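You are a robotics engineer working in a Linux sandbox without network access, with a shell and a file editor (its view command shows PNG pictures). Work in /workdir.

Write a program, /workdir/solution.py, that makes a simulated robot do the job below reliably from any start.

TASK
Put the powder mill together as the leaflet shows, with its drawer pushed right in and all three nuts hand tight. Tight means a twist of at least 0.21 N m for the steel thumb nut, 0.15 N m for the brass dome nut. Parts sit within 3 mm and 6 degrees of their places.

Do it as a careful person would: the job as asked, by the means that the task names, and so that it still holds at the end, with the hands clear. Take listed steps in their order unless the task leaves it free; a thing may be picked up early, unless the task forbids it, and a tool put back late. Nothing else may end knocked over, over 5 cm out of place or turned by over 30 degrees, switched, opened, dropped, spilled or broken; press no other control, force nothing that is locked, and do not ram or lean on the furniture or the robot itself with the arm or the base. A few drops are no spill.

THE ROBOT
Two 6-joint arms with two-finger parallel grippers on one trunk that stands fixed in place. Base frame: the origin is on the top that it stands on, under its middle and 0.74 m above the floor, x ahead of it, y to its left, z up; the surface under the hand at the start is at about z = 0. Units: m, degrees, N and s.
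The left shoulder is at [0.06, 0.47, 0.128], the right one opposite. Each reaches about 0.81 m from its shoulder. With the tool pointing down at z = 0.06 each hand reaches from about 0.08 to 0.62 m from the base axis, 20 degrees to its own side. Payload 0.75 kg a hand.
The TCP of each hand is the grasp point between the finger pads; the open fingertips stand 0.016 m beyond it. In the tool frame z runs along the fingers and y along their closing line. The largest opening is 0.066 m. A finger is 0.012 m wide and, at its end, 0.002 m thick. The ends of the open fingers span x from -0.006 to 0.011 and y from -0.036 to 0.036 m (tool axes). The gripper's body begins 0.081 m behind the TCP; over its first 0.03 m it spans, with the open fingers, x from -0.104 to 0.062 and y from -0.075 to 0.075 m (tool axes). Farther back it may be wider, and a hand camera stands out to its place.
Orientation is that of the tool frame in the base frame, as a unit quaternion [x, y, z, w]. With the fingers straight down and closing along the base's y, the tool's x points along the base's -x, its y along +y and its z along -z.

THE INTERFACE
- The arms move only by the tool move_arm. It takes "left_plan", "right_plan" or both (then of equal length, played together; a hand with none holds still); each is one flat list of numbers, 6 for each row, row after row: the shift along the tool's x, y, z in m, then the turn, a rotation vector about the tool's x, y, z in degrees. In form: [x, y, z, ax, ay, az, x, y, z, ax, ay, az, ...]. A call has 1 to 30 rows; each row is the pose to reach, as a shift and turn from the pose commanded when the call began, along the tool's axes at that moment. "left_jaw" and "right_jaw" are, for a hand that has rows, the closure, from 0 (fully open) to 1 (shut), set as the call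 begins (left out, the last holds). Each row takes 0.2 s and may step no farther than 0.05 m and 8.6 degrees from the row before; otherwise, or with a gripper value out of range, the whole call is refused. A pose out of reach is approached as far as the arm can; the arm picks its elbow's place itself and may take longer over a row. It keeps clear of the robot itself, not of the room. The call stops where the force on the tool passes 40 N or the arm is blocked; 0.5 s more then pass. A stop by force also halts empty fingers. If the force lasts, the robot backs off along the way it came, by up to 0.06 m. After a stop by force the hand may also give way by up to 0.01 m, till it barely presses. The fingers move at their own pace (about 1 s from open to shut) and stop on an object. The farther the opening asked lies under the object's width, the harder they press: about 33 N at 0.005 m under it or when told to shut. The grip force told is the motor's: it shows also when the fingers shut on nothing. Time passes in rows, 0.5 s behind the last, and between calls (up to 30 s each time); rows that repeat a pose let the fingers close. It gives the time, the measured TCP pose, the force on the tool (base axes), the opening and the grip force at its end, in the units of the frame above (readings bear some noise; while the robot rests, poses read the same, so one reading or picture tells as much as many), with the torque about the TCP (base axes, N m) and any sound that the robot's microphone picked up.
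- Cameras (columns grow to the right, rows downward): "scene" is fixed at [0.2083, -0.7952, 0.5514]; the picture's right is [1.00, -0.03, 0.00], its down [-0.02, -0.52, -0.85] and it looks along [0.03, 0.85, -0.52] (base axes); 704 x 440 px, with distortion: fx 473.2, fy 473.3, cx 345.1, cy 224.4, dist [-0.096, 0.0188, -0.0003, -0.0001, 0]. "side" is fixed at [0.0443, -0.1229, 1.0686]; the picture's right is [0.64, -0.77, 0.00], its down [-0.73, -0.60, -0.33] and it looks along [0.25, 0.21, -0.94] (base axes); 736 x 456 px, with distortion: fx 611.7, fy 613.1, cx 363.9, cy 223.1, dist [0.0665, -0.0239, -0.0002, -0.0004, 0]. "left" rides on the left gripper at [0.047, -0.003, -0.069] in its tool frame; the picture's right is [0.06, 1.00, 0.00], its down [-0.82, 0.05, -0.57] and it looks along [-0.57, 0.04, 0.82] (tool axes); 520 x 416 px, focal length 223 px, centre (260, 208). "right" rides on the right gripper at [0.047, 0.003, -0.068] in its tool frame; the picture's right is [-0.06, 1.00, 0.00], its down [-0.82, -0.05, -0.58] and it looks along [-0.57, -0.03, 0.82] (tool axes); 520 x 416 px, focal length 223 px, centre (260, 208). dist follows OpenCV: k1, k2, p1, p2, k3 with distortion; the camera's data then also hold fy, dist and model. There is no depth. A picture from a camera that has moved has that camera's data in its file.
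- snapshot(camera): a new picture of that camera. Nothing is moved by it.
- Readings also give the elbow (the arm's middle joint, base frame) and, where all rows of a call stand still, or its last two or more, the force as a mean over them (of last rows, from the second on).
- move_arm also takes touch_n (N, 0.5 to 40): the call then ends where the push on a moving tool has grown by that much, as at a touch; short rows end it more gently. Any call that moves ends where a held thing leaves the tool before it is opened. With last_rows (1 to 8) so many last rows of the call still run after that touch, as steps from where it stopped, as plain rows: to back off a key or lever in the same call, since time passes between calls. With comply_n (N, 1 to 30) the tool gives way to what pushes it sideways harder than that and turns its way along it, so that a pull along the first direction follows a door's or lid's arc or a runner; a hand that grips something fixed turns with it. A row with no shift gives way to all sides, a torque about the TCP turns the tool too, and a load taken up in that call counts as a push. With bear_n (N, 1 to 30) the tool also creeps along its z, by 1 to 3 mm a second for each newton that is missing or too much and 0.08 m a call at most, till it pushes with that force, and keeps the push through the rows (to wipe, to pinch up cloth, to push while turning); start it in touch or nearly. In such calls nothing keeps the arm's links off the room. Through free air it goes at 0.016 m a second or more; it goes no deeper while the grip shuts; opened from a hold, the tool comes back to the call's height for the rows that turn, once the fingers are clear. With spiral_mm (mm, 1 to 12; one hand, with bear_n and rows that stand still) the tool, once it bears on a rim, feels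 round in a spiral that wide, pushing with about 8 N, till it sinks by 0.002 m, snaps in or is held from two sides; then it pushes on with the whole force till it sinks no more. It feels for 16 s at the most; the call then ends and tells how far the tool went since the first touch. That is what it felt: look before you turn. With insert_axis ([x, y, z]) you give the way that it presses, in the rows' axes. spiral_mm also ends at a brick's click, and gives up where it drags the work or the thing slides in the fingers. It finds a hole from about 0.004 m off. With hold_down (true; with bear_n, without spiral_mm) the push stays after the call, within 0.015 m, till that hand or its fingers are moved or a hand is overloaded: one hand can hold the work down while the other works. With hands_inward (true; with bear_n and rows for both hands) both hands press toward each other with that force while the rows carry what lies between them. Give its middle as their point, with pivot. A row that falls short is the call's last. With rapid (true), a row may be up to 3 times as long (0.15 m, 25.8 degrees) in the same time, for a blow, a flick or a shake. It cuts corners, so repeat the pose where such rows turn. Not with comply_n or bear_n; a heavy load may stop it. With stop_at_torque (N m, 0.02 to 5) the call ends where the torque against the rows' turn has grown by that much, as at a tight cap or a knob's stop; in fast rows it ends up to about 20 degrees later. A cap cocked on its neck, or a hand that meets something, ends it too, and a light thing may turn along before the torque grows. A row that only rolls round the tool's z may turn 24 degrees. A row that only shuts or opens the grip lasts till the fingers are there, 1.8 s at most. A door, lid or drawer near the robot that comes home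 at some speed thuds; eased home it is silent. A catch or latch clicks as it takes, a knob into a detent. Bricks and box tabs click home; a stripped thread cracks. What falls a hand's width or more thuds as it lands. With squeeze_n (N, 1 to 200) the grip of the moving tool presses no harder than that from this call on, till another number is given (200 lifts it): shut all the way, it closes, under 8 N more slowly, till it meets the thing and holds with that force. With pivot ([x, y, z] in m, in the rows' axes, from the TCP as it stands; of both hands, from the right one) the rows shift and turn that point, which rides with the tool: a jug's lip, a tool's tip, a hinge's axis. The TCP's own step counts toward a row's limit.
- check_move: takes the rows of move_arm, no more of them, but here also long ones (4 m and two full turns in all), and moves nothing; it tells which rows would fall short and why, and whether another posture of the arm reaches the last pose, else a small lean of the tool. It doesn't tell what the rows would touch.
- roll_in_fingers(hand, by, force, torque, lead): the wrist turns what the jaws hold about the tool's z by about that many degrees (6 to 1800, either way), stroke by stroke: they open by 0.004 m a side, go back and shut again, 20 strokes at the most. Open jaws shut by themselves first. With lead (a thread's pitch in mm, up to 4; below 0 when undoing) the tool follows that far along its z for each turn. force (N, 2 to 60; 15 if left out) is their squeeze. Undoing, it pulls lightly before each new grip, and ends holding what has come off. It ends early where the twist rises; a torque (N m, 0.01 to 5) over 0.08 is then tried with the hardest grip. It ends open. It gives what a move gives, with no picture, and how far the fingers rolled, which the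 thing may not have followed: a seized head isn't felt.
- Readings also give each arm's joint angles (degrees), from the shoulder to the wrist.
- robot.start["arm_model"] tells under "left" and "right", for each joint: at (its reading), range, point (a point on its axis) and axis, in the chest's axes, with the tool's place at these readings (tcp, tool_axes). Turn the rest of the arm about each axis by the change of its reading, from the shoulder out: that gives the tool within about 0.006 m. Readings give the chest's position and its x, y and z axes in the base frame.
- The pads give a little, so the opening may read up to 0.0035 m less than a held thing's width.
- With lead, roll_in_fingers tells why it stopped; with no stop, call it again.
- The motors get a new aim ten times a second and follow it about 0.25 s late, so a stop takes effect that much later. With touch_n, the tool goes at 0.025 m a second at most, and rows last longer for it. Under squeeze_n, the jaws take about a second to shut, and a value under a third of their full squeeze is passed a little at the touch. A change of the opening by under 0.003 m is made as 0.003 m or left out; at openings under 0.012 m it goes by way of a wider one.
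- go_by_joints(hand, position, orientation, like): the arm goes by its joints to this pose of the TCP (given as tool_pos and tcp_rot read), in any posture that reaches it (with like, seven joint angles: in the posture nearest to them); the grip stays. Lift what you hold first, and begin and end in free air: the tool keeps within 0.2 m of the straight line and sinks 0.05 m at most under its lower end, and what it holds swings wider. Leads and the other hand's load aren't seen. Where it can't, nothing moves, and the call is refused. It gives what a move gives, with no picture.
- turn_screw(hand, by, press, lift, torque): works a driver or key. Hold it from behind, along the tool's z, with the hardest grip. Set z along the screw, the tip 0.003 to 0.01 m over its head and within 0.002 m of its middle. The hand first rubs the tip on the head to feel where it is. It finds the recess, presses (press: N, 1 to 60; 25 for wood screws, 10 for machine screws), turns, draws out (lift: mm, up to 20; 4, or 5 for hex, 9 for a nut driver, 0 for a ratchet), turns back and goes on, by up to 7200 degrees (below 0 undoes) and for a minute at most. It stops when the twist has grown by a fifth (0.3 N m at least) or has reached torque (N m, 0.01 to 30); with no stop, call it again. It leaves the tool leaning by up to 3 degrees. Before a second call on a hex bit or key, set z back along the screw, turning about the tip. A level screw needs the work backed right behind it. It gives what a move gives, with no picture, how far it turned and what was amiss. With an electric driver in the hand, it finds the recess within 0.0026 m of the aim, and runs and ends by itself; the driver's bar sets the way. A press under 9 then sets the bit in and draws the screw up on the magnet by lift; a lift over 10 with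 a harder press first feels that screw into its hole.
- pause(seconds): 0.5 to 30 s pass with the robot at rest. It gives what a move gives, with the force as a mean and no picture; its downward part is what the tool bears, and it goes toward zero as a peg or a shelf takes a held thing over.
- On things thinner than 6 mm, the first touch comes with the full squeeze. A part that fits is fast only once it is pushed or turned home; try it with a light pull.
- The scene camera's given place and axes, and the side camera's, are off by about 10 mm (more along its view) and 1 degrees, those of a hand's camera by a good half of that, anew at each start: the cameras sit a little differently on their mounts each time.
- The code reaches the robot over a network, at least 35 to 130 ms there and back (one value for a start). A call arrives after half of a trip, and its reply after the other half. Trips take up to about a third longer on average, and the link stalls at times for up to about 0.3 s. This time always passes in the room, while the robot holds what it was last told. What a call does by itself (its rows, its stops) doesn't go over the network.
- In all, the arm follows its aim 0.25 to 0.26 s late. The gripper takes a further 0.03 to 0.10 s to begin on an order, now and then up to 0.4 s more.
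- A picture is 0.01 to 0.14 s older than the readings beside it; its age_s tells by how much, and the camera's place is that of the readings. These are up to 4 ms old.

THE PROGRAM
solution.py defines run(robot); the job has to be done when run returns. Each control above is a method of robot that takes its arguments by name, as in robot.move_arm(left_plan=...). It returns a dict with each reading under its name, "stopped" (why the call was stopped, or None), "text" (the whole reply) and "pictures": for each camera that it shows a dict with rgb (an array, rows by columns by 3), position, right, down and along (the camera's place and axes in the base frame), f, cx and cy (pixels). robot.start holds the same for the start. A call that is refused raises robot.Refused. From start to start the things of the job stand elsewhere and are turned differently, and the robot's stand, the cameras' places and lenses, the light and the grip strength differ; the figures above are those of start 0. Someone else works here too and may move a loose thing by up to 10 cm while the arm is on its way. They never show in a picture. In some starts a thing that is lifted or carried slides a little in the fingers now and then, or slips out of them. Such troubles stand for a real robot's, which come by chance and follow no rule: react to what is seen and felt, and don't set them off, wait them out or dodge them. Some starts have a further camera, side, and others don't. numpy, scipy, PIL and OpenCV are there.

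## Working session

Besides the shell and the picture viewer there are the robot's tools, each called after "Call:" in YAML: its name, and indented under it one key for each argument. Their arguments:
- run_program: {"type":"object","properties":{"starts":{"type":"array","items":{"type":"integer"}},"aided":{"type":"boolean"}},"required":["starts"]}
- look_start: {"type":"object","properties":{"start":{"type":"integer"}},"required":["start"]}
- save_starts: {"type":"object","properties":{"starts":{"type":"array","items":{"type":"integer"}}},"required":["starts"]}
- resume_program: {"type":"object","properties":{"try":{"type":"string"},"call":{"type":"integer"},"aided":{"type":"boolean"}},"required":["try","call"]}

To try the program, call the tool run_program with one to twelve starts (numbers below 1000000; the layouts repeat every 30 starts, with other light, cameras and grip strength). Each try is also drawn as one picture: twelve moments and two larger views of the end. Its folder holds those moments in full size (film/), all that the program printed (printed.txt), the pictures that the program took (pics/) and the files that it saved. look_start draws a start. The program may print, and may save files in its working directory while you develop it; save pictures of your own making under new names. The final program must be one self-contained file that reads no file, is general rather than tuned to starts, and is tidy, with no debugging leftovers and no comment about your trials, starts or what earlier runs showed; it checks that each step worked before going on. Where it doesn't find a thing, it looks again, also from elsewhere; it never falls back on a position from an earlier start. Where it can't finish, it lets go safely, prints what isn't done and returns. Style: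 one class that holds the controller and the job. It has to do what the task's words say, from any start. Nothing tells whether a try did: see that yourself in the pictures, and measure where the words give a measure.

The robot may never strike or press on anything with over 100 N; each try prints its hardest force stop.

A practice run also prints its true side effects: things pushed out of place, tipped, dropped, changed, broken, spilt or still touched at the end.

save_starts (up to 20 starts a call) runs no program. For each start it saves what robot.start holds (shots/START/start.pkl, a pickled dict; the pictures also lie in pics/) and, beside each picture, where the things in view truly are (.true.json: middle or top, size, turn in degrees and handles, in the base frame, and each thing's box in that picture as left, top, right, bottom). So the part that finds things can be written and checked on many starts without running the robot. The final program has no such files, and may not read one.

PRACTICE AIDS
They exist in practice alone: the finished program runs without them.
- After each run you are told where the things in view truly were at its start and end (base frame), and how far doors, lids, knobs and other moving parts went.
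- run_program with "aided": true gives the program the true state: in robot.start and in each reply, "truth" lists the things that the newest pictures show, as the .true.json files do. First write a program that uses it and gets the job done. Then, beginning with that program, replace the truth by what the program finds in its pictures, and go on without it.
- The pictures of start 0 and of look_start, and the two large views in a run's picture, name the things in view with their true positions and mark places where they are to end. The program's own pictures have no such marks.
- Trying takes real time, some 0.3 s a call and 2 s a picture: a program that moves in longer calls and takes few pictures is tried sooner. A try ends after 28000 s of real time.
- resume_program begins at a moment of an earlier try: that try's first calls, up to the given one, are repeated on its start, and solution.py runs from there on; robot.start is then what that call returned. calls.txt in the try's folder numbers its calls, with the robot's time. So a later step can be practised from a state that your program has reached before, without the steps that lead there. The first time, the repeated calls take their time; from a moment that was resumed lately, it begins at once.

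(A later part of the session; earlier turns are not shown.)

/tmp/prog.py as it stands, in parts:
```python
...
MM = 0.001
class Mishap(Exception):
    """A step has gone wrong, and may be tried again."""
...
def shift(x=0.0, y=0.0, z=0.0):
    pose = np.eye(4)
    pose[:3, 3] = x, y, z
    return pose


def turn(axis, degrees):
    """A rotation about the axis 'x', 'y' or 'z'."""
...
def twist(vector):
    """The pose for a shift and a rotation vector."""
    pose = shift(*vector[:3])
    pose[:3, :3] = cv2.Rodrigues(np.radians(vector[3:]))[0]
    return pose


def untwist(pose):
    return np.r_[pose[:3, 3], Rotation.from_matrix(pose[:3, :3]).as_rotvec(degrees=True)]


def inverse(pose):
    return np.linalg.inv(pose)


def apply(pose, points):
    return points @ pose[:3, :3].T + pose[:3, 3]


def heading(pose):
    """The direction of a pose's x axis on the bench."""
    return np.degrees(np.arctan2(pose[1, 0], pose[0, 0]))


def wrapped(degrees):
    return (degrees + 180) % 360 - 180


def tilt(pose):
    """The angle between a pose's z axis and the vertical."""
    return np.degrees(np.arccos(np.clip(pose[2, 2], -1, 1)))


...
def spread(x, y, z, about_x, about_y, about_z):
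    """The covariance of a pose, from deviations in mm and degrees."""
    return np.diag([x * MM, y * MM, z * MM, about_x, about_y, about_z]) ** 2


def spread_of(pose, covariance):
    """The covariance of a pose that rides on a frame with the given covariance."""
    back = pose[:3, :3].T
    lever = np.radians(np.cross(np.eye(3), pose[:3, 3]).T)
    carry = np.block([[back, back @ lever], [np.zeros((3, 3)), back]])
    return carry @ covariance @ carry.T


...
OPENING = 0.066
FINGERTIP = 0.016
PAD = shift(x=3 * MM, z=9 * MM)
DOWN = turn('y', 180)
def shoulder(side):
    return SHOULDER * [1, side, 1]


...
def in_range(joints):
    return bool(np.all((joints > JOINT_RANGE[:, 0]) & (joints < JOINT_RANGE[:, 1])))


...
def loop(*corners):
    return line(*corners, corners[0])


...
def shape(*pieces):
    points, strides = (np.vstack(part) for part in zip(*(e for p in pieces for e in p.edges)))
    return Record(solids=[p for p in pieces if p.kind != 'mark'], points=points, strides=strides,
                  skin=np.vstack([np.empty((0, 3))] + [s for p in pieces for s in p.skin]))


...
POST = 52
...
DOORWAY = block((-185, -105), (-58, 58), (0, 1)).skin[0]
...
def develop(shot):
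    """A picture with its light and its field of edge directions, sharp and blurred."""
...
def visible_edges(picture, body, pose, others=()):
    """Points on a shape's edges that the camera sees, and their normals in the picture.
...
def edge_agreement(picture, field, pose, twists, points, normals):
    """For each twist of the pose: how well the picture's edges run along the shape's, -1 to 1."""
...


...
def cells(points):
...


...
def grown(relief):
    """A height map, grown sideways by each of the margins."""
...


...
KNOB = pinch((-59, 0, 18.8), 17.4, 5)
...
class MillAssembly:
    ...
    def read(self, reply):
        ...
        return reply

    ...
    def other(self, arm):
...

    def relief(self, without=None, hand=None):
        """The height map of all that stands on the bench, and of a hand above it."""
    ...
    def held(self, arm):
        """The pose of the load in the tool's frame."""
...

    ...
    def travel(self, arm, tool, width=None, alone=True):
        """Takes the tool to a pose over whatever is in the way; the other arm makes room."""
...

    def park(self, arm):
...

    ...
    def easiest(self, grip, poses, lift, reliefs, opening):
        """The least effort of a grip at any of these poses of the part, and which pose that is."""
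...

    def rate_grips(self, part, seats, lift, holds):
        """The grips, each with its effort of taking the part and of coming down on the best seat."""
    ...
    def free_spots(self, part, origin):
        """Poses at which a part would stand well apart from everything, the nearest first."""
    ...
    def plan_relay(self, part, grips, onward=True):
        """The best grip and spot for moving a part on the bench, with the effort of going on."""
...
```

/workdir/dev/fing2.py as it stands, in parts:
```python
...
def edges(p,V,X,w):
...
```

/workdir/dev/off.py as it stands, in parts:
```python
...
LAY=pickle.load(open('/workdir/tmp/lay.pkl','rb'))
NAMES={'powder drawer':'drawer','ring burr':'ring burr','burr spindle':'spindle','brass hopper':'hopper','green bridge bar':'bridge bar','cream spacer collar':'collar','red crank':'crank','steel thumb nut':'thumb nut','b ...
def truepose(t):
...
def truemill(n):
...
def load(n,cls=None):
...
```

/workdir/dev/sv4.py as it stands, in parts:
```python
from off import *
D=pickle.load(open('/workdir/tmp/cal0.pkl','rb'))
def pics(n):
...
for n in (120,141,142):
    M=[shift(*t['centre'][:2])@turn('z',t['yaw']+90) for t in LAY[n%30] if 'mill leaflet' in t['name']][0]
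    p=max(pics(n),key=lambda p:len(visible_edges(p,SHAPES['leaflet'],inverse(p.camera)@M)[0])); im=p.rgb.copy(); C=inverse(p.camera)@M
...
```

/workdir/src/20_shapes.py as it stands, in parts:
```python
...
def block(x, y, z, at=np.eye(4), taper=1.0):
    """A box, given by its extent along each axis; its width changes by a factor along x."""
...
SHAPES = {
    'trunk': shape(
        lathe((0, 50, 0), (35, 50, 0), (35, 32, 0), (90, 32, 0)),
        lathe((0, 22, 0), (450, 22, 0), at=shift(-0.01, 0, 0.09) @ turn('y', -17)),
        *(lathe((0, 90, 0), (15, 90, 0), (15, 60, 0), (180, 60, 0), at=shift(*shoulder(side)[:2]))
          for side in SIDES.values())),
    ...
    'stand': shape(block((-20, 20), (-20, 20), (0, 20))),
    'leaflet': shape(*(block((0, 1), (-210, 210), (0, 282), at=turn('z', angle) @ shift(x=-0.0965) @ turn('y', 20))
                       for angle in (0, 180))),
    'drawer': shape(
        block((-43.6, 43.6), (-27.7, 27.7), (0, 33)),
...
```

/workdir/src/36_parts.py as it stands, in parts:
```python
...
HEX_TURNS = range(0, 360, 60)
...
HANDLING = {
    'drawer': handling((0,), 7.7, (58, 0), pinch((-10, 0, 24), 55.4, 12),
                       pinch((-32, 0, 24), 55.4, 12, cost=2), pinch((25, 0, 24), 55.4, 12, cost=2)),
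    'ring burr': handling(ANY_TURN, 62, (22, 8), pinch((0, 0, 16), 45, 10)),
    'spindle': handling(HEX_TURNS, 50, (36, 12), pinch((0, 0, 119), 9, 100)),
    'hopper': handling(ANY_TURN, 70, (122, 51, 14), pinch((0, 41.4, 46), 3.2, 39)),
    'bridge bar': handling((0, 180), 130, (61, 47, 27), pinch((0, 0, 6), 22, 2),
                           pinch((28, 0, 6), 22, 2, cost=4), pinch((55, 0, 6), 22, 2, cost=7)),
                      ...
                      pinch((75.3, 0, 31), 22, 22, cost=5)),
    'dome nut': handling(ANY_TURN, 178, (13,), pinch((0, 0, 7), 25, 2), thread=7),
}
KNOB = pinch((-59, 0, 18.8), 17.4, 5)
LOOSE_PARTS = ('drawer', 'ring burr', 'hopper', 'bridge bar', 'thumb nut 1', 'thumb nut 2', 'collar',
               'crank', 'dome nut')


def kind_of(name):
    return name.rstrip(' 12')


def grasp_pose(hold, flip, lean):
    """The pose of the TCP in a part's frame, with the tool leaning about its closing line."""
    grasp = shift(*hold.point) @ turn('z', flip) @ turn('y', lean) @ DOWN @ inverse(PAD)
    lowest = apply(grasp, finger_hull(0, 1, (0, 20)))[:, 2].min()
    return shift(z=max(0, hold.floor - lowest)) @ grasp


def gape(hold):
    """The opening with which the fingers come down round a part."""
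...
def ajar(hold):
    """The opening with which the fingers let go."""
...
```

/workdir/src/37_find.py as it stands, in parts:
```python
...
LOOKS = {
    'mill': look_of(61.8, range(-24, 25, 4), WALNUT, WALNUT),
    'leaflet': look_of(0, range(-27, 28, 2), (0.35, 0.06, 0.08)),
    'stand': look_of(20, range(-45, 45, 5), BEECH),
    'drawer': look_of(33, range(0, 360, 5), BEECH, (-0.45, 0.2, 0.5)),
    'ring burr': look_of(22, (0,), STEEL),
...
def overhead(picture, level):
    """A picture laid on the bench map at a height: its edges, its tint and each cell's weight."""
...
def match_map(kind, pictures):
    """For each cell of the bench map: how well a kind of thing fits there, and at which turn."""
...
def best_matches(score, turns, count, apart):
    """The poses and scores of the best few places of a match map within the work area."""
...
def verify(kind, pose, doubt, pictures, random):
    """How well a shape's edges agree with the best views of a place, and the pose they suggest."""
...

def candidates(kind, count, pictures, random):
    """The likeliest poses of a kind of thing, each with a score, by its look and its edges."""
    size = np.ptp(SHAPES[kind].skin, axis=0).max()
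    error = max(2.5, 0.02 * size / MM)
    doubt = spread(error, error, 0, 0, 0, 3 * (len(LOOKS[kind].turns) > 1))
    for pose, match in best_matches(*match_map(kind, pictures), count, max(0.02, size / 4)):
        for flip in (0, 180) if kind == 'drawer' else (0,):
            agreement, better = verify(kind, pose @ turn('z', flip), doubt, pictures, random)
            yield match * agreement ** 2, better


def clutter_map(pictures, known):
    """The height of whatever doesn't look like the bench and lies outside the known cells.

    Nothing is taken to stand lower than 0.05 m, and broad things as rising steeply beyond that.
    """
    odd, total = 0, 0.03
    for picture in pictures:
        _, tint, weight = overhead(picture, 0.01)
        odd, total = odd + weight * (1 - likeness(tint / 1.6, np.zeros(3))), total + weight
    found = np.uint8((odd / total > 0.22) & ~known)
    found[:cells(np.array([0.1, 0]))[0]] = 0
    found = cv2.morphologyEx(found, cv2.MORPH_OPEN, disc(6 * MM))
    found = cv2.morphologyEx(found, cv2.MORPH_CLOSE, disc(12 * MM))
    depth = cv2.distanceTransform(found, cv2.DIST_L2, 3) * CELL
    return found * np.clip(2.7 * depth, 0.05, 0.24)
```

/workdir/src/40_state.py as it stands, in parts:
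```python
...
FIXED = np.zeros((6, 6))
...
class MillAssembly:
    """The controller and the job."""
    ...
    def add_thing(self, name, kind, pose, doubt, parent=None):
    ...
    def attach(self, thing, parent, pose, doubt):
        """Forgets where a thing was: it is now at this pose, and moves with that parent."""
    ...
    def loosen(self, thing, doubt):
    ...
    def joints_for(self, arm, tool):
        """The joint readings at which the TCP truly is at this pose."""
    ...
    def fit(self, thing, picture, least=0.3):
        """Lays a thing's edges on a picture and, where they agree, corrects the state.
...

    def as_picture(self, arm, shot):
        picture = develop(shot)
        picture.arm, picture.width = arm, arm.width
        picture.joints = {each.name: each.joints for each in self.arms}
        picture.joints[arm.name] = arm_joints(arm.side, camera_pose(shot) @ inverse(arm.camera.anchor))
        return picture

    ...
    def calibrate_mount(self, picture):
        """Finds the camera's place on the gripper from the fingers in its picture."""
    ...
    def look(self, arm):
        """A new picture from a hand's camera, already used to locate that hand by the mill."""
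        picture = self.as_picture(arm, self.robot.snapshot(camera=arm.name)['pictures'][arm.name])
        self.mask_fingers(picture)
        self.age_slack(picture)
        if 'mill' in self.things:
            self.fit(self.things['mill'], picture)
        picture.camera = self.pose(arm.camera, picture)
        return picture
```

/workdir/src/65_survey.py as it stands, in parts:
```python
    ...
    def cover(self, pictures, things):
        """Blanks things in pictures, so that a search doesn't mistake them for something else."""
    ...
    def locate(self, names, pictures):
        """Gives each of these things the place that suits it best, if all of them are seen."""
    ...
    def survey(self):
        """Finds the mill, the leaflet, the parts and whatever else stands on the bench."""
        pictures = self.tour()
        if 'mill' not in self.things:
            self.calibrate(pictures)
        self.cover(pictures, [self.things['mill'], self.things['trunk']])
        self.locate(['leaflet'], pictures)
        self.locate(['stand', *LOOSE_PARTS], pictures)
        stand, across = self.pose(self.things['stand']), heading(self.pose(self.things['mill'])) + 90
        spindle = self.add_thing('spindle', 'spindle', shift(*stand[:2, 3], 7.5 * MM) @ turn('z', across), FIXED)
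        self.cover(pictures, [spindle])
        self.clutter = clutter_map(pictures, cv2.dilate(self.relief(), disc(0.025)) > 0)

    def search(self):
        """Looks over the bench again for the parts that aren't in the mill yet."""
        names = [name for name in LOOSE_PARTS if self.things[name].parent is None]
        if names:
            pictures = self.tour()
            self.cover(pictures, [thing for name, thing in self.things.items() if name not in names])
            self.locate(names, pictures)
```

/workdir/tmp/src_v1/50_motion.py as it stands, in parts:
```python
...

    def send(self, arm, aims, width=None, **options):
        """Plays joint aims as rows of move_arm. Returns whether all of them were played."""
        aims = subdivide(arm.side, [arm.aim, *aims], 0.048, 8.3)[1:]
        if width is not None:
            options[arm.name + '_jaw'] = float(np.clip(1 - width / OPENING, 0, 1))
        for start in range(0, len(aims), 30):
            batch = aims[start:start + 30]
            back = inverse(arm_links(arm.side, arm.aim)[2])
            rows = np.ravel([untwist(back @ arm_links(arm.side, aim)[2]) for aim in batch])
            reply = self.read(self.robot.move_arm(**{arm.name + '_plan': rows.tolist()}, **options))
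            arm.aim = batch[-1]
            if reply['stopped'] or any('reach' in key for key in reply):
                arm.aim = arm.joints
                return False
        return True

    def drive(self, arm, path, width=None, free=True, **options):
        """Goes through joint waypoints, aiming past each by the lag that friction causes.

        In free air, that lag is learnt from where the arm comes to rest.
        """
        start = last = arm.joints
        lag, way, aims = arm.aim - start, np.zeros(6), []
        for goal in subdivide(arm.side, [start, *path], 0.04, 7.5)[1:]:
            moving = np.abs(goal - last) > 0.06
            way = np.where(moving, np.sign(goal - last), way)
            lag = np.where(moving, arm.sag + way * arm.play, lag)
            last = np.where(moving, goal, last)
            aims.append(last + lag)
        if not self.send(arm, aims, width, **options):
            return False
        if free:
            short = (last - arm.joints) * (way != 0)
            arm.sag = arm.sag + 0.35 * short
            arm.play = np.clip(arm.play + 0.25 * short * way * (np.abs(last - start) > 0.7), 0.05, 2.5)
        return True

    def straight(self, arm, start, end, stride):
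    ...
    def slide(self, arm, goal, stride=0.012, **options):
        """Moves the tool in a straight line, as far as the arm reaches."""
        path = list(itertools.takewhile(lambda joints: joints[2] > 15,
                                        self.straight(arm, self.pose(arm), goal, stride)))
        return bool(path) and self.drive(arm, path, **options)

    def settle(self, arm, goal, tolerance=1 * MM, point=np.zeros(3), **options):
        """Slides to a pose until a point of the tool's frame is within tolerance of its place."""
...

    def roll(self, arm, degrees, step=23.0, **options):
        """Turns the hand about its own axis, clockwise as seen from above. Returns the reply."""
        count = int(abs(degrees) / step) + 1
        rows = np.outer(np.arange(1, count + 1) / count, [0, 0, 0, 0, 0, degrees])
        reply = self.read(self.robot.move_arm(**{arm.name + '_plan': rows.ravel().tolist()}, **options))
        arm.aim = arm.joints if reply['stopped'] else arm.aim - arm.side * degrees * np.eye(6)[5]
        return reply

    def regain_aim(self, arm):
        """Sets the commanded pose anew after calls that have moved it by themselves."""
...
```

View /workdir/tmp/a.png

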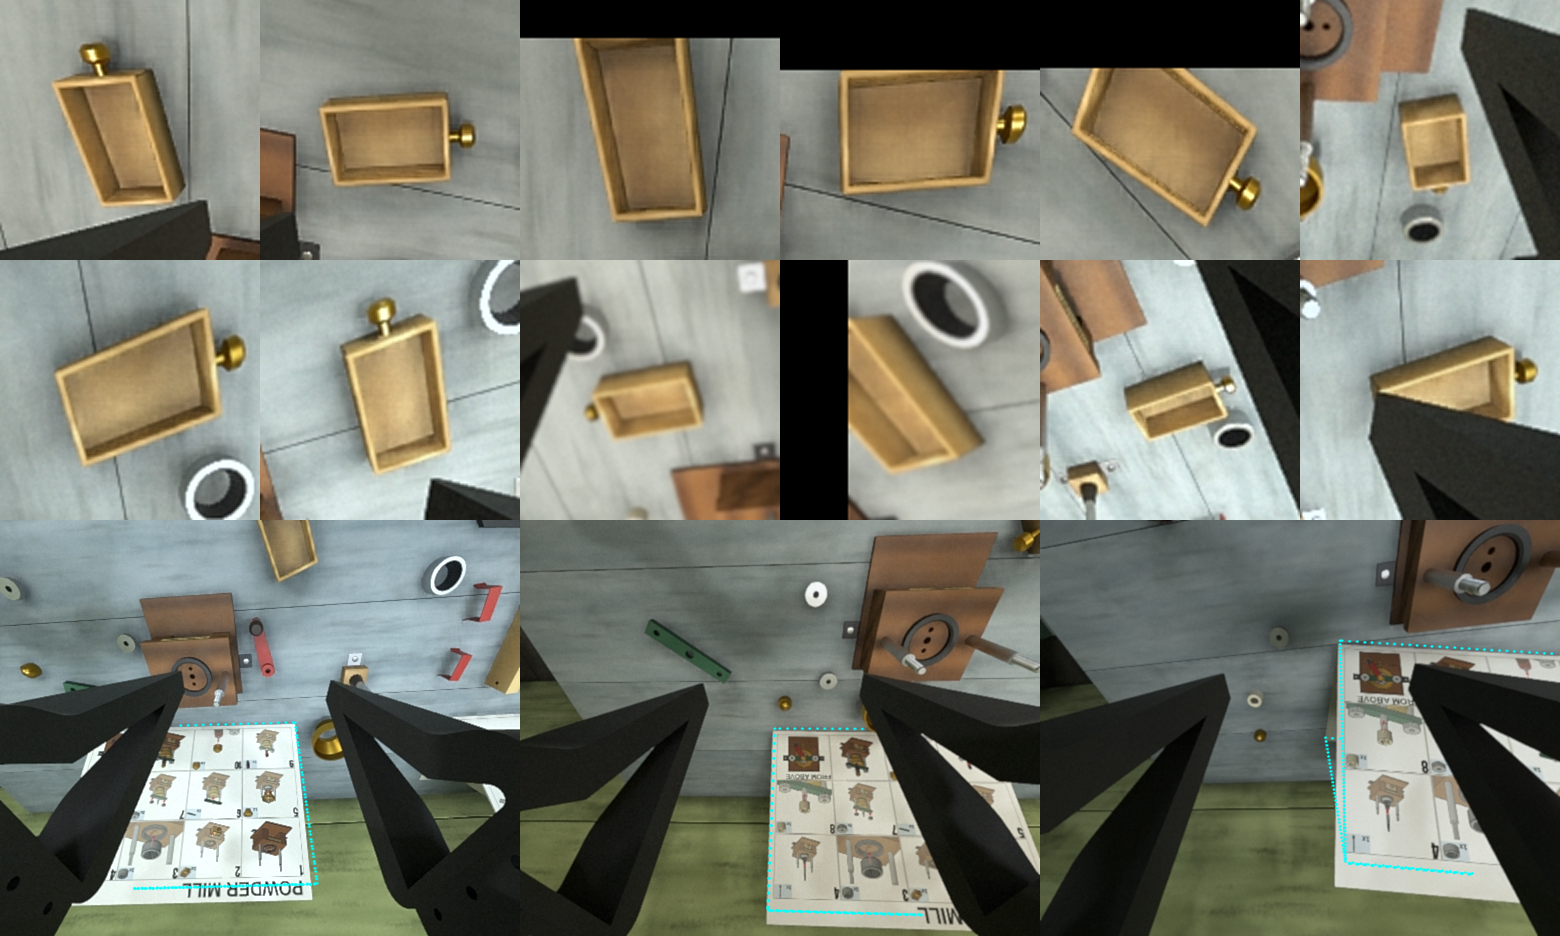

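```bash
cd /workdir/dev; cat > lf2.py <<'E'
from off import *
D=pickle.load(open('/workdir/tmp/cal0.pkl','rb'))
V=[]
for n in D:
    T=[t for t in LAY[n%30] if 'mill leaflet' in t['name']]
    if not T: continue
    M=shift(*T[0]['centre'][:2])@turn('z',T[0]['yaw']+90)
    for r in D[n]:
        p=develop(dict(rgb=r[0],f=r[2],cx=r[3][0]+.5,cy=r[3][1]+.5)); p.camera=r[4]; p.free=r[1].copy(); V.append((p,inverse(p.camera)@M))
print(T[0])
def score(x0,x1,h,w):
    b=shape(loop((x0,-w,0),(x0,w,0),(x1,w,h),(x1,-w,h))); t=c=0
    for p,C in V[::2]:
        P,N=visible_edges(p,b,C)
        if len(P)>12: t+=len(P)*edge_agreement(p,p.coarse,C,np.zeros((1,6)),P,N)[0]; c+=len(P)
    return t/c
best=max((score(-96,x1,h,210),x1,h) for x1 in range(0,110,10) for h in range(235,290,10)); print(best)
from scipy.optimize import minimize
r=minimize(lambda v:-score(*v),[-96,best[1],best[2],210],method='Nelder-Mead',options=dict(maxfev=120,initial_simplex=np.array([-96,best[1],best[2],210])+np.vstack([np.zeros(4),np.eye(4)*5]))); print(r.x,r.fun)
E
python lf2.py
```

```text
{'name': 'mill leaflet', 'centre': [0.608, 0.061, 0.133], 'size': [0.42, 0.193, 0.265], 'yaw': -91.0, 'tilt': 0, 'foot_top_z': [0.0, 0.265], 'box': [-23, -16, 276, 295]}
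(np.float64(0.6413276699534571), 60, 265)
[-92.2   59.68 265.3  210.49] -0.6818372152399014
```

```bash
cd /workdir; python - <<'E'
p='src/20_shapes.py'; s=open(p).read()
a=s.index("    'leaflet': shape("); b=s.index("    'drawer': shape(")
s=s[:a]+"    'leaflet': shape(block((0, 1), (-210, 210), (0, 305), at=shift(x=-0.093) @ turn('y', 30))),\n"+s[b:]
open(p,'w').write(s)
p='src/37_find.py'; s=open(p).read()
a=s.index("def candidates("); b=s.index("def clutter_map(")
s=s[:a]+'''def knob_first(pose, pictures):
    """A drawer's pose or its reverse, whichever has the yellower spot where the knob belongs."""
    poses = pose, pose @ turn('z', 180)
    ends = cells(np.array([apply(each, KNOB.point) for each in poses]))
    views = (overhead(picture, KNOB.point[2]) for picture in pictures)
    yellow, total = np.sum([(tint[ends][:, 2] * weight[ends], weight[ends]) for _, tint, weight in views], 0)
    return poses[np.argmax(yellow / (total + 0.02))]


def candidates(kind, count, pictures, random):
    """The likeliest poses of a kind of thing, each with a score, by its look and its edges."""
    size = np.ptp(SHAPES[kind].skin, axis=0).max()
    error = max(2.5, 0.02 * size / MM)
    doubt = spread(error, error, 0, 0, 0, 2.5 * (len(LOOKS[kind].turns) > 1))
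    for pose, match in best_matches(*match_map(kind, pictures), count, max(0.02, size / 4)):
        agreement, pose = verify(kind, pose, doubt, pictures, random)
        yield match * agreement ** 2, knob_first(pose, pictures) if kind == 'drawer' else pose


'''+s[b:]
open(p,'w').write(s)
E
cd dev; cat > fd2.py <<'E'
from off import *
D=pickle.load(open('/workdir/tmp/cal0.pkl','rb'))
rnd=np.random.default_rng(0)
for n in list(D)[int(sys.argv[1])::2]:
    pics=[]
    for r in D[n][2:]:
        p=develop(dict(rgb=r[0],f=r[2],cx=r[3][0]+.5,cy=r[3][1]+.5)); p.camera=r[4]; p.free=r[1].copy(); pics.append(p)
    T=[inverse(truemill(n))@shift(*t['centre'][:2])@turn('z',t['yaw']+90) for t in LAY[n%30] if 'leaflet' in t['name']]
    f=lambda M:f'({M[0,3]*1000:.0f},{M[1,3]*1000:.0f},{heading(M):.0f})'
    print(n,'true',*map(f,T),'found',*[f'{v:.2f}'+f(inverse(truemill(n))@P) for v,P in candidates('leaflet',4,pics,rnd)],flush=True)
E
export OMP_NUM_THREADS=1 OPENBLAS_NUM_THREADS=1; python fd2.py 0 > ../tmp/o0 & python fd2.py 1 > ../tmp/o1; wait; cat ../tmp/o0 ../tmp/o1
```

```text
120 true (228,-41,-2) found 0.71(226,-43,-2) 0.13(223,-144,-2) 0.07(231,68,-1) 0.04(-146,-99,-1)
140 true (239,710,-0) found 0.56(233,714,1) 0.54(283,42,-1) 0.10(234,622,-0) 0.15(283,148,-1)
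148 true (218,-26,-1) found 0.71(218,-27,-0) 0.12(221,77,-0) 0.10(218,-130,-1) 0.10(218,180,1)
143 true (236,711,-0) (280,1,-0) found 0.72(278,-2,-0) 0.06(280,101,-0) 0.09(280,-104,-0) 0.06(-144,-55,-0)
141 true (283,4,-1) found 0.55(288,1,-1) 0.05(286,-94,-2) 0.06(292,109,0) 0.03(-142,212,-1)
138 true (286,9,1) found 0.61(285,10,2) 0.08(283,115,1) 0.07(287,-91,1) 0.03(282,226,3)
144 true (240,709,0) found 0.65(279,-6,-0) 0.18(277,-106,-1) 0.16(274,101,2) 0.37(240,706,-1)
135 true (241,709,-0) found 0.67(262,44,0) 0.09(261,146,0) 0.13(266,-54,1) 0.02(245,622,0)
142 true (205,51,-10) found 0.67(207,51,-10) 0.02(192,-37,-10) 0.09(228,158,-9) 0.04(176,-144,-6)
129 true (272,27,2) found 0.75(272,27,2) 0.05(277,-77,2) 0.10(270,135,2) 0.11(168,-5,-0)
123 true (280,-0,0) found 0.71(277,-2,-0) 0.07(278,-93,-1) 0.06(280,103,-1) 0.04(171,-127,1)
149 true (236,712,-0) (255,-9,-4) found 0.66(254,-13,-5) 0.16(261,91,-4) 0.19(248,-113,-4) 0.39(235,709,-0)
130 true (282,9,-0) found 0.65(286,9,0) 0.13(287,119,-0) 0.10(284,-84,-2) 0.07(174,-252,-0)
132 true (274,87,1) found 0.62(274,90,1) 0.09(274,188,2) 0.05(278,-16,2) 0.03(177,-111,-0)
```

```bash
cd /workdir; python - <<'E'
p='src/65_survey.py'; s=open(p).read()
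s=s.replace("""        self.cover(pictures, [self.things['mill'], self.things['trunk']])
        self.locate(['leaflet'], pictures)
""","""        for number, (score, pose) in enumerate(candidates('leaflet', 4, pictures, self.random)):
            if score > 0.28:
                self.add_thing(f'leaflet {number}', 'leaflet', pose, FIXED)
        self.cover(pictures, [thing for name, thing in self.things.items() if name not in LOOSE_PARTS])
""").replace("the mill, the leaflet,","the mill, the leaflets,")
open(p,'w').write(s)

p='src/50_motion.py'; s=open(p).read()
s=s.replace('''        """Plays joint aims as rows of move_arm. Returns whether all of them were played."""''','''        """Plays joint aims as rows of move_arm."""''')
s=s.replace('''            if reply['stopped'] or any('reach' in key for key in reply):
                arm.aim = arm.joints
                return False
        return True
''','''            if arm.load and arm.width < 0.6 * arm.grip:
                raise Mishap(f'the {self.let_go(arm).name} slipped out of the fingers')
            if reply['stopped'] or any('reach' in key for key in reply):
                raise Mishap(f'the {arm.name} arm fell short: {reply["stopped"] or "out of reach"}')
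''')
s=s.replace('''        if not self.send(arm, aims, width, **options):
            return False
''','''        self.send(arm, aims, width)
''').replace('''0.05, 2.5)
        return True
''','''0.05, 2.5)
''').replace("free=True, **options):\n        \"\"\"Goes","free=True):\n        \"\"\"Goes").replace("def send(self, arm, aims, width=None, **options):","def send(self, arm, aims, width=None):")
s=s.replace('''        if width is not None:
            options[arm.name + '_jaw'] = float(np.clip(1 - width / OPENING, 0, 1))
''','''        jaw = {} if width is None else {arm.name + '_jaw': float(np.clip(1 - width / OPENING, 0, 1))}
''').replace("rows.tolist()}, **options))\n            arm.aim = batch","rows.tolist()}, **jaw))\n            arm.aim = batch")
s=s.replace('''        return bool(path) and self.drive(arm, path, **options)
''','''        if path:
            self.drive(arm, path, **options)
''')
s=s.replace('''    def roll(self, arm, degrees, step=23.0, **options):
        """Turns the hand about its own axis, clockwise as seen from above. Returns the reply."""
        count = int(abs(degrees) / step) + 1
        rows = np.outer(np.arange(1, count + 1) / count, [0, 0, 0, 0, 0, degrees])
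''','''    def roll(self, arm, degrees, step=23.0, rest=0, **options):
        """Turns the hand about its own axis, clockwise as seen from above. Returns the reply."""
        count = int(abs(degrees) / step) + 1
        rows = np.outer(np.minimum(np.arange(1, count + rest + 1) / count, 1), [0, 0, 0, 0, 0, degrees])
''').replace('''        arm.aim = arm.joints if reply['stopped'] else arm.aim - arm.side * degrees * np.eye(6)[5]
''','''        arm.aim = arm.aim - arm.side * degrees * np.eye(6)[5]
        if reply['stopped']:
            self.regain_aim(arm)
''')
open(p,'w').write(s)
E
cat > src/70_handle.py <<'E'
    # ------------------------------------------------------------------ taking and putting

    def see(self, arm, part, doubt):
        """Whether a new picture shows the part about where it is thought to be."""
        picture = self.look(arm)
        for scale in (1, 6):
            self.loosen(part, scale * doubt)
            if self.fit(part, picture, least=0.45):
                return True
        return False

    def take(self, part, grip):
        """Comes down round a part, correcting by pictures, and shuts the fingers on it."""
        def over(lift):
            return shift(z=lift) @ self.pose(part) @ grip.grasp

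        arm, hold = grip.arm, grip.hold
        yaws = 3 * (len(HANDLING[part.kind].turns) < 3)
        self.attach(part, None, self.pose(part) @ turn('z', grip.turn), FIXED)
        tips = apply(grip.grasp, np.array([0, 0, FINGERTIP]))[2]
        above = min(part.shape.skin[:, 2].max() - tips, 0.022) + 6 * MM
        self.travel(arm, over(above + 0.022), gape(hold))
        for lift, doubt in ((above, spread(3, 3, 0, 0, 0, yaws)), (0, spread(0.6, 0.6, 0, 0, 0, yaws / 5))):
            if not self.see(arm, part, doubt):
                raise Mishap(f'the {part.name} is not where it was')
            self.settle(arm, over(lift), 1.2 * MM, stride=0.012 if lift else 0.006)
        lying = self.pose(part)
        self.set_jaws(arm, 0)
        if not max(0.3 * MM, hold.width - 5 * MM) < arm.width < hold.width + 2 * MM:
            raise Mishap(f'the fingers missed the {part.name}')
        tool = self.pose(arm)
        across = apply(inverse(tool) @ lying, hold.point)[1]
        self.attach(part, arm, tool @ shift(y=-across) @ inverse(tool) @ lying,
                    spread(0.8, 0.8, 0.8, 1.5, 1.5, yaws / 2))
        arm.load, arm.grip, arm.hold = part, arm.width, hold

    def carry(self, arm, pose):
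        """The pose of the tool that brings its load to this pose."""
        return pose @ inverse(self.held(arm))

    def offset(self, part, seat):
        """The twist from a seat to where the part is."""
        return untwist(inverse(seat) @ self.pose(part))

    def check_load(self, arm, slip=1.0):
        """Finds the load between the fingers, where it may have slid or swung."""
        picture = self.look(arm)
        for scale in (slip, 3, 7):
            self.loosen(arm.load, spread_of(inverse(PAD) @ self.held(arm),
                                            scale ** 2 * spread(0.7, 0.1, 0.7, 0.4, 2, 0.4)))
            if self.fit(arm.load, picture, least=0.45):
                return
        raise Mishap(f'the {arm.load.name} is not seen between the fingers')

    def bring(self, arm, seat, entries):
        """Lifts the load, takes it over a seat and lines it up anew above each entry."""
        self.slide(arm, shift(z=0.03) @ self.pose(arm))
        self.check_load(arm)
        self.travel(arm, self.carry(arm, seat() @ shift(z=entries[0] + 0.012)))
        self.check_load(arm)
        for entry in entries:
            self.line_up(arm, lambda: seat() @ shift(z=entry + 4 * MM))

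    def line_up(self, arm, place):
        """Holds the load at a place until a picture no longer shows it to be off."""
        for _ in range(4):
            self.settle(arm, self.carry(arm, place()), 0.7 * MM, self.held(arm)[:3, 3])
            self.check_load(arm, 0.5)
            off = self.offset(arm.load, place())
            if np.linalg.norm(off[:2]) < 1.3 * MM and np.linalg.norm(off[3:]) < 2.5:
                break

    def press(self, arm, seat, axis=2, push=4 * MM, way=1):
        """Moves the load along an axis of its seat until it stops. Returns how far short that is."""
        left = goal = way * self.offset(arm.load, seat)[axis]
        while goal > -push and left - goal < push:
            goal = max(goal - 5 * MM, -push)
            self.slide(arm, self.carry(arm, seat @ shift(*way * goal * np.eye(3)[axis])),
                       stride=2.5 * MM, free=False)
            left = way * self.offset(arm.load, seat)[axis]
        return left

    def lower(self, arm, seat, tries):
        """Lowers the load on to its seat; where it catches, backs off and tries a little aside."""
        for aside in tries:
            left = self.press(arm, seat() @ aside)
            self.check_load(arm)
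            if min(left, self.offset(arm.load, seat())[2]) < 2.5 * MM:
                return
            self.slide(arm, self.carry(arm, seat() @ shift(z=left + 3 * MM)), free=False)
            self.check_load(arm)
        raise Mishap(f'the {arm.load.name} does not go down')

    def let_go(self, arm):
        part, arm.load = arm.load, None
        self.attach(part, None, self.pose(part), FIXED)
        return part

    def release(self, arm, rise=0.035):
        self.let_go(arm)
        self.set_jaws(arm, ajar(arm.hold))
        self.slide(arm, shift(z=rise) @ self.pose(arm))

    def set_down(self, arm, spot):
        """Puts the load on a free spot of the bench."""
        part = arm.load
        self.bring(arm, lambda: spot, [0.01])
        self.press(arm, spot, push=2 * MM)
        self.release(arm)
        self.attach(part, None, spot, FIXED)

    def move_on_bench(self, part, relay):
        self.take(part, relay.grip)
        self.set_down(relay.grip.arm, relay.spot)

    def set_aside(self, part):
        """Moves a part to a free spot, if it can be taken. Returns whether it could."""
        relay = self.plan_relay(part, self.rate_grips(part, [], 0, HANDLING[part.kind].pinches), onward=False)
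        if relay.cost < np.inf:
            self.move_on_bench(part, relay)
        return relay.cost < np.inf

    def loose_parts(self):
        return [self.things[name] for name in LOOSE_PARTS if self.things[name].parent is None]

    def fetch(self, part, seats):
        """Takes a part with a grip that suits one of the seats, moving things first if need be."""
        way = HANDLING[part.kind]
        for _ in range(4):
            grips = self.rate_grips(part, seats, way.entries[0] + 0.012, way.pinches)
            grip = min(grips, key=lambda grip: grip.cost + grip.take + grip.put)
            cost = grip.cost + grip.take + grip.put
            relay = self.plan_relay(part, grips) if cost > 6 and part.name in LOOSE_PARTS else None
            if relay and relay.cost + 1.5 < cost:
                self.move_on_bench(part, relay)
            elif cost < np.inf:
                self.take(part, grip)
                return grip
            else:
                near = sorted((other for other in self.loose_parts() if other is not part),
                              key=lambda other: np.linalg.norm(self.offset(other, self.pose(part))[:3]))
                if not any(self.set_aside(other) for other in near[:2]):
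                    break
        raise Mishap(f'there is no way to take the {part.name}')

E
cat > src/80_job.py <<'E'
    # ------------------------------------------------------------------ the steps

    def seat(self, name):
        """Where a part belongs in the mill."""
        side = {'thumb nut 1': 1, 'thumb nut 2': -1}.get(name, 0)
        return self.pose(self.things['mill']) @ shift(0, side * POST * MM, HANDLING[kind_of(name)].level)

    def confirm(self, arm, part, seat):
        """Checks by a picture that a part lies on its seat; from then on it belongs to the mill."""
        yaws = 2 * (len(HANDLING[part.kind].turns) < 3)
        for _ in range(3):
            self.attach(part, self.things['mill'], seat(), FIXED)
            if self.see(arm, part, spread(0.8, 0.8, 1, 1, 1, yaws)):
                off = self.offset(part, seat())
                if np.linalg.norm(off[:3]) < 3 * MM and np.linalg.norm(off[3:]) < 6:
                    self.attach(part, self.things['mill'], seat() @ turn('z', off[5]), FIXED)
                    return
            self.slide(arm, shift(z=0.015) @ self.pose(arm) @ turn('z', 15 * np.sign(arm.side * arm.joints[5])))
        self.attach(part, None, seat(), FIXED)
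        raise Mishap(f'the {part.name} is not on its seat')

    def put_in(self, name):
        """Takes a part and lowers it on to its seat, or on to the start of its thread."""
        def seat(angle):
            return self.seat(name) @ shift(z=way.thread) @ turn('z', angle)

        part, way = self.things[name], HANDLING[kind_of(name)]
        angles, tries = way.turns, NUDGES
        if name == 'crank':
            flats = heading(inverse(self.seat(name)) @ self.pose(self.things['spindle']))
            angles, tries = flats + np.array(HEX_TURNS), TWISTS
        grip = self.fetch(part, [seat(angle) for angle in angles])
        place = functools.partial(seat, angles[grip.seat])
        self.bring(grip.arm, place, way.entries - way.thread)
        self.lower(grip.arm, place, tries)
        self.release(grip.arm)
        self.confirm(grip.arm, part, place)

    def start_drawer(self):
        """Clears the front of the mill and sets the drawer down with its nose in the opening."""
        def seat(back=0.0):
            return self.seat('drawer') @ shift(x=DRAWER_STARTED - back)

        drawer = self.things['drawer']
        for part in self.loose_parts():
            points = apply(inverse(self.pose(self.things['mill'])) @ self.pose(part), part.shape.skin)
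            inside = (points > DOORWAY.min(0)) & (points < DOORWAY.max(0))
            if part is not drawer and inside[:, :2].all(1).any() and not self.set_aside(part):
                raise Mishap(f'the {part.name} is in the way of the drawer')
        arm = self.fetch(drawer, [seat()]).arm
        self.bring(arm, lambda: seat(0.02), HANDLING['drawer'].entries[1:])
        self.press(arm, seat(0.02), push=1.5 * MM)
        self.slide(arm, self.carry(arm, seat()), stride=3 * MM, free=False)
        self.check_load(arm)
        if self.offset(drawer, seat())[0] < -6 * MM:
            raise Mishap('the drawer catches at the opening')
        reached = self.offset(drawer, seat()) * [1, 1, 0, 0, 0, 1]
        self.release(arm)
        self.attach(drawer, self.things['mill'], seat() @ twist(reached), FIXED)

    def shut_drawer(self):
        """Takes the drawer by its knob and guides it right in."""
        def home():
            return self.seat('drawer') @ shift(x=DRAWER_HOME)

        drawer = self.things['drawer']
        grip = min(self.rate_grips(drawer, [home()], 0.04, [KNOB]),
                   key=lambda grip: grip.cost + grip.take + grip.put)
        if grip.take + grip.put == np.inf:
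            raise Mishap("the drawer's knob is out of reach")
        self.take(drawer, grip)
        self.check_load(grip.arm)
        self.press(grip.arm, home(), axis=0, push=6 * MM, way=-1)
        self.release(grip.arm)
        self.confirm(grip.arm, drawer, home)

    # ------------------------------------------------------------------ the nuts

    def over_nut(self, arm, name, height, wound=-STROKE):
        """The tool's pose for turning a nut that stands this far over its seat."""
        centre = apply(self.seat(name), np.array([0, 0, height + NUTS[kind_of(name)].pads]))
        x, y, _ = centre - shoulder(arm.side)
        for lean in np.arange(0, 12, 0.5):
            joints = self.joints_for(arm, shift(*centre) @ turn('z', np.degrees(np.arctan2(y, x)))
                                     @ turn('y', -lean) @ DOWN @ shift(z=-PAD[2, 3]))
            if joints[2] > 26:
                break
        return self.tool(arm, np.r_[joints[:5], -arm.side * wound])

    def wound(self, arm):
        """How far the hand is turned clockwise from the middle of its range."""
        return -arm.side * arm.joints[5]

    def grip_nut(self, arm, name, height, wound=-STROKE):
        hold = HANDLING[kind_of(name)].pinches[0]
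        self.roll(arm, wound - self.wound(arm))
        self.look(arm)
        self.settle(arm, self.over_nut(arm, name, height, wound), 1.0 * MM, stride=0.006)
        self.set_jaws(arm, 0)
        if abs(arm.width + 1.5 * MM - hold.width) > 3.5 * MM:
            raise Mishap(f'the fingers missed the {name}')

    def twist_felt(self, arm, reply):
        return np.dot(reply[arm.name + '_moment'], self.pose(arm)[:3, 2])

    def draw_up(self, arm, nut, idle):
        """Turns a snug nut on in small steps, to the twist aimed at or until the fingers slip.

        idle is the twist that reads when the nut turns freely. Returns the twist that it bore.
        """
        twists, width, place = [0, 0], arm.width, self.pose(arm)[:3, 3]
        while self.wound(arm) < STROKE and np.mean(twists[-2:]) < nut.aim:
            twists.append(self.twist_felt(arm, self.roll(arm, nut.step, step=3, rest=3)) - idle)
            if abs(arm.width - width) > 1 * MM or np.linalg.norm(self.pose(arm)[:3, 3] - place) > 2.5 * MM:
                break
        return np.mean(np.sort(twists)[-2:])

    def block_crank(self, arm):
        """Holds the shut fingers in the crank's way, so that the spindle can't turn along."""
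        crank = heading(self.pose(self.things['crank']))
        angle = next(angle for angle in arm.side * np.array([95, 115, 75]) if abs(wrapped(angle - crank)) > 19.9)
        stop = shift(*self.pose(self.things['mill'])[:2, 3]) @ turn('z', angle) @ CRANK_STOP
        self.travel(arm, stop @ shift(z=-0.05), 0, alone=False)
        self.look(arm)
        self.settle(arm, stop, 2 * MM)
        return angle

    def tighten(self, name):
        """Screws a nut down stroke by stroke and draws it up hand tight."""
        part, nut, way = self.things[name], NUTS[kind_of(name)], HANDLING[kind_of(name)]
        arm = min(self.arms, key=lambda arm: np.linalg.norm(self.seat(name)[:3, 3] - shoulder(arm.side)))
        height, idle = self.offset(part, self.seat(name))[2], []
        self.travel(arm, shift(z=0.022) @ self.over_nut(arm, name, height), ajar(way.pinches[0]))
        self.grip_nut(arm, name, height)
        if name == 'dome nut':
            stop = self.block_crank(self.other(arm))
        for _ in range(16):
            start = self.wound(arm)
            reply = self.roll(arm, STROKE - start, step=16, stop_at_torque=0.1)
            height = max(0, height - nut.pitch * (self.wound(arm) - start) / 360)
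            self.attach(part, self.things['mill'], self.seat(name) @ shift(z=height), FIXED)
            if not reply['stopped']:
                idle.append(self.twist_felt(arm, reply))
            elif self.draw_up(arm, nut, np.median(idle or [0.05])) > nut.enough:
                break
            self.set_jaws(arm, ajar(way.pinches[0]))
            self.grip_nut(arm, name, height)
        else:
            raise Mishap(f'the {name} does not get tight')
        self.set_jaws(arm, ajar(way.pinches[0]))
        if name == 'dome nut':
            self.slide(self.other(arm), self.pose(self.other(arm)) @ shift(z=-0.06))
            self.park(self.other(arm))
            self.swing_crank(arm, stop + 12)
        self.slide(arm, shift(z=0.03) @ self.pose(arm))
        self.confirm(arm, part, lambda: self.seat(name))

    def swing_crank(self, arm, start):
        """Turns the crank by the tight dome nut from this direction to the one in the leaflet."""
        goal = self.seat('crank') @ turn('z', CRANK_POINTS)
        self.grip_nut(arm, 'dome nut', 0)
        self.roll(arm, (start - heading(goal)) % 360, step=11)
        self.set_jaws(arm, ajar(HANDLING['dome nut'].pinches[0]))
        self.attach(self.things['crank'], self.things['mill'], goal, FIXED)

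    # ------------------------------------------------------------------ the whole job

    def prepare(self):
        """Finds where each camera sits on its gripper."""
        for arm in self.arms:
            self.regain_aim(arm)
            if not self.calibrate_mount(self.as_picture(arm, self.snapshot(arm))):
                raise Mishap(f'the {arm.name} fingers are not seen')

    def free_hands(self):
        """Puts down what the hands hold and draws them back."""
        for arm in self.arms:
            self.regain_aim(arm)
            if arm.load:
                self.slide(arm, shift(z=max(0.01, 0.2 - self.pose(arm.load)[2, 3])) @ self.pose(arm))
                self.set_down(arm, self.spot_for_load(arm))
            elif self.pose(arm)[2, 3] < 0.26:
                self.set_jaws(arm, min(OPENING, arm.width + 9 * MM))
                self.slide(arm, self.pose(arm) @ shift(z=-0.05))

    def spot_for_load(self, arm):
        """The free spot on which a hand most easily puts down what it holds."""
        part, reliefs = arm.load, grown(self.relief())
        grip = Record(arm=arm, hold=arm.hold, grasp=inverse(self.held(arm)))
        spots = [spot @ turn('z', angle) for spot in self.free_spots(part, np.zeros(3))
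                 for angle in HANDLING[part.kind].turns[::3]]
        effort, which = self.easiest(grip, spots, 0.04, reliefs, ajar)
        if effort == np.inf:
            raise Mishap(f'there is no room to put down the {part.name}')
        return spots[which]

    def steps(self):
        def put(name):
            return f'put in the {name}', lambda: self.put_in(name)

        def tighten(name):
            return f'tighten the {name}', lambda: self.tighten(name)

        return [('find the cameras', self.prepare), ('look over the bench', self.survey),
                ('start the drawer', self.start_drawer), ('push the drawer in', self.shut_drawer),
                put('ring burr'), put('spindle'), put('hopper'), put('bridge bar'),
                put('thumb nut 1'), put('thumb nut 2'), tighten('thumb nut 1'), tighten('thumb nut 2'),
                put('collar'), put('crank'), put('dome nut'), tighten('dome nut'),
                ('clear the hands', lambda: [self.park(arm) for arm in self.arms])]

    def attempt(self, title, step):
        """Does a step; after a mishap, frees the hands, looks round and tries again."""
        for again in range(5):
            try:
                if again:
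                    self.free_hands()
                    self.search()
                step()
                return True
            except (Mishap, self.robot.Refused) as mishap:
                print(f'{title}: {mishap}')
        return False

    def run(self):
        steps = self.steps()
        while steps and self.attempt(*steps[0]):
            del steps[0]
        if steps:
            self.attempt('let go', self.free_hands)
            print('Not done: ' + '; '.join(title for title, _ in steps))
        else:
            print('The mill is put together.')


def run(robot):
    MillAssembly(robot).run()
E
python - <<'E'
p='/workdir/src/36_parts.py'; s=open(p).read()
s=s.replace("""               'crank', 'dome nut')
""","""               'crank', 'dome nut')
DRAWER_STARTED, DRAWER_HOME = -85 * MM, -8 * MM
CRANK_POINTS = 210
CRANK_STOP = shift(x=0.072, z=0.186) @ turn('y', -98)
NUDGES = [np.eye(4)] * 2 + [turn('z', angle) @ shift(x=radius * MM) @ turn('z', -angle)
                            for radius in (1.2, 2.4) for angle in (0, 180, 60, 240, 120, 300)]
TWISTS = [turn('z', angle) for angle in (0, 0, 6, -6, 12, -12, 18, -18, 24, -24, 30)]
STROKE = 160

# pads is the height of the grip on a nut, step the turn between two readings of the twist; the
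# twists that are aimed at and that are enough leave a margin over what the task asks.
NUTS = {'thumb nut': Record(pads=10 * MM, pitch=1.17 * MM, step=5, aim=0.32, enough=0.27),
        'dome nut': Record(pads=6 * MM, pitch=1.1 * MM, step=9, aim=0.24, enough=0.2)}
""").replace("7.7, (58, 0)","7.7, (0,)")
open(p,'w').write(s)
p='/workdir/src/80_job.py'; s=open(p).read()
s=s.replace("HANDLING['drawer'].entries[1:]","[0]")
open(p,'w').write(s)
p='/workdir/src/40_state.py'; s=open(p).read()
s=s.replace("""    def as_picture(self, arm, shot):
        picture = develop(shot)
""","""    def snapshot(self, arm):
        return self.robot.snapshot(camera=arm.name)['pictures'][arm.name]

    def as_picture(self, arm, shot):
        picture = develop(shot)
""").replace("self.as_picture(arm, self.robot.snapshot(camera=arm.name)['pictures'][arm.name])","self.as_picture(arm, self.snapshot(arm))")
open(p,'w').write(s)
p='/workdir/src/65_survey.py'; s=open(p).read()
s=s.replace("""        names = [name for name in LOOSE_PARTS if self.things[name].parent is None]
""","""        names = [part.name for part in self.loose_parts()] if 'spindle' in self.things else []
""")
open(p,'w').write(s)
E
cd dev; cat > pl0.py <<'E'
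"""offline check of the planning on true layouts"""
from off import *
import copy
class Sim(MillAssembly):
    def take(s,part,grip):
        s.log.append(f'{part.name[:2]}{part.name[-1] if "thumb" in part.name else ""}:{grip.arm.name[0]}{grip.cost:.1f}+{grip.take:.1f}+{grip.put:.1f}')
        s.attach(part,None,s.pose(part)@turn('z',grip.turn),FIXED); s.chk(grip.arm,shift(z=.045)@s.pose(part)@grip.grasp,gape(grip.hold))
        a=grip.arm; a.joints=s.joints_for(a,s.pose(part)@grip.grasp); s.attach(part,a,s.pose(part),FIXED); a.load=part; a.hold=grip.hold; a.width=grip.hold.width
    def chk(s,arm,tool,width=None):
        try: s.travel(arm,tool,width)
        except Mishap as m: s.log.append('!ROUTE'); arm.joints=s.joints_for(arm,tool)
    def drive(s,arm,path,width=None,free=True):
        arm.joints=arm.aim=path[-1]; arm.width=arm.width if width is None else width
    def set_jaws(s,arm,w): arm.width=w
    def bring(s,arm,seat,entries):
        s.slide(arm,shift(z=.03)@s.pose(arm)); s.chk(arm,s.carry(arm,seat()@shift(z=entries[0]+.012)))
    def press(s,arm,seat,**k): arm.joints=s.joints_for(arm,s.carry(arm,seat)); return 0
    def check_load(s,*a): pass
    def see(s,*a): return True
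    def look(s,*a): pass
    def move_on_bench(s,part,r): s.log.append(f'[RELAY {r.cost:.1f} {np.round(r.spot[:2,3],2)}'); super().move_on_bench(part,r); s.log.append(']')
    def tighten(s,name):
        arm=min(s.arms,key=lambda arm: np.linalg.norm(s.seat(name)[:3,3]-shoulder(arm.side))); T=s.over_nut(arm,name,.007)
        s.chk(arm,shift(z=.022)@T,.036); s.log.append(f'T{arm.name[0]}{180-tilt(T):.0f}')
        if name=='dome nut':
            s.slide(arm,T); s.block_crank(s.other(arm)); o=s.other(arm); s.log.append('' if in_range(o.joints) else f'!STOP{o.joints}')
            s.slide(o,s.pose(o)@shift(z=-.06)); s.park(o); s.slide(arm,shift(z=.03)@T)
base,_=load(120,Sim)
for n in (list(map(int,sys.argv[2:])) or range(int(sys.argv[1]),30,2)):
    s=copy.deepcopy(base); s.state[:]=0; s.log=[]; t0=time.time(); M=truemill(n)
    s.add_thing('mill','mill',M,FIXED); s.add_thing('stand','stand',M@shift(.04,.275),FIXED); s.add_thing('spindle','spindle',M@shift(.04,.275,.0075)@turn('z',90),FIXED)
    s.add_thing('leaflet 2','leaflet',M@shift(.238,.71),FIXED); s.add_thing('leaflet 1','leaflet',M@shift(.27,.02),FIXED); k=0
    for t in LAY[n]:
        if t['name']=='mill leaflet': s.add_thing('leaflet 1','leaflet',shift(*t['centre'][:2])@turn('z',t['yaw']+90),FIXED)
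        elif t['name'] in NAMES:
            name=NAMES[t['name']]
            if name=='thumb nut': k+=1; name+=f' {k}'
            if name!='spindle': s.add_thing(name,kind_of(name),truepose(t),FIXED)
        elif 'leaflet' not in t['name']:
            P=apply(shift(*t['centre'][:2])@turn('z',t['yaw']),block((-t['size'][0]*500,t['size'][0]*500),(-t['size'][1]*500,t['size'][1]*500),(0,1)).skin[0]); s.clutter[cells(P)]=.05
    for title,step in s.steps()[2:]:
        try: step()
        except Exception as m: s.log.append(f'!!{title}: {m!r}'); break
    print(n,*s.log,f'{time.time()-t0:.0f}s',flush=True)
E
export OMP_NUM_THREADS=1 OPENBLAS_NUM_THREADS=1; timeout 500 python pl0.py 0 0 2 2>&1 | tail -20
```

```text
0 dr:l0.0+0.8+0.8 dr:l1.0+1.0+3.5 ri:l0.0+0.7+3.0 sp:l0.5+0.6+0.6 ho:l2.0+0.9+2.1 br:r1.5+1.2+4.0 th1:r1.5+1.2+2.3 th2:r0.5+0.6+1.5 Tl0 Tr0 co:r1.0+0.6+2.1 cr:l7.5+2.2+1.3 do:r1.0+0.6+2.1 Tl0  10s
2 [RELAY 1.6 [ 0.18 -0.24] br:r0.0+0.7+0.0 ] [RELAY 2.1 [0.22 0.04] co:r0.0+0.6+0.0 ] dr:r0.5+1.9+3.4 dr:r1.0+1.0+3.5 ri:r0.0+1.7+3.0 sp:l1.5+0.7+1.6 ho:l2.0+0.6+2.3 br:r0.0+0.7+1.6 th1:r1.5+2.2+2.0 th2:r0.0+1.2+1.5 Tr0 Tr0 co:r0.0+0.6+1.5 [RELAY 1.2 [ 0.38 -0.28] do:r0.0+0.6+0.0 ] [RELAY 1.1 [ 0.38 -0.28] do:r0.0+0.5+0.0 ] [RELAY 1.1 [ 0.38 -0.28] do:r0.0+0.5+0.0 ] [RELAY 1.1 [ 0.38 -0.28] do:r0.0+0.5+0.0 ] !!put in the crank: Mishap('there is no way to take the crank') 11s
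```

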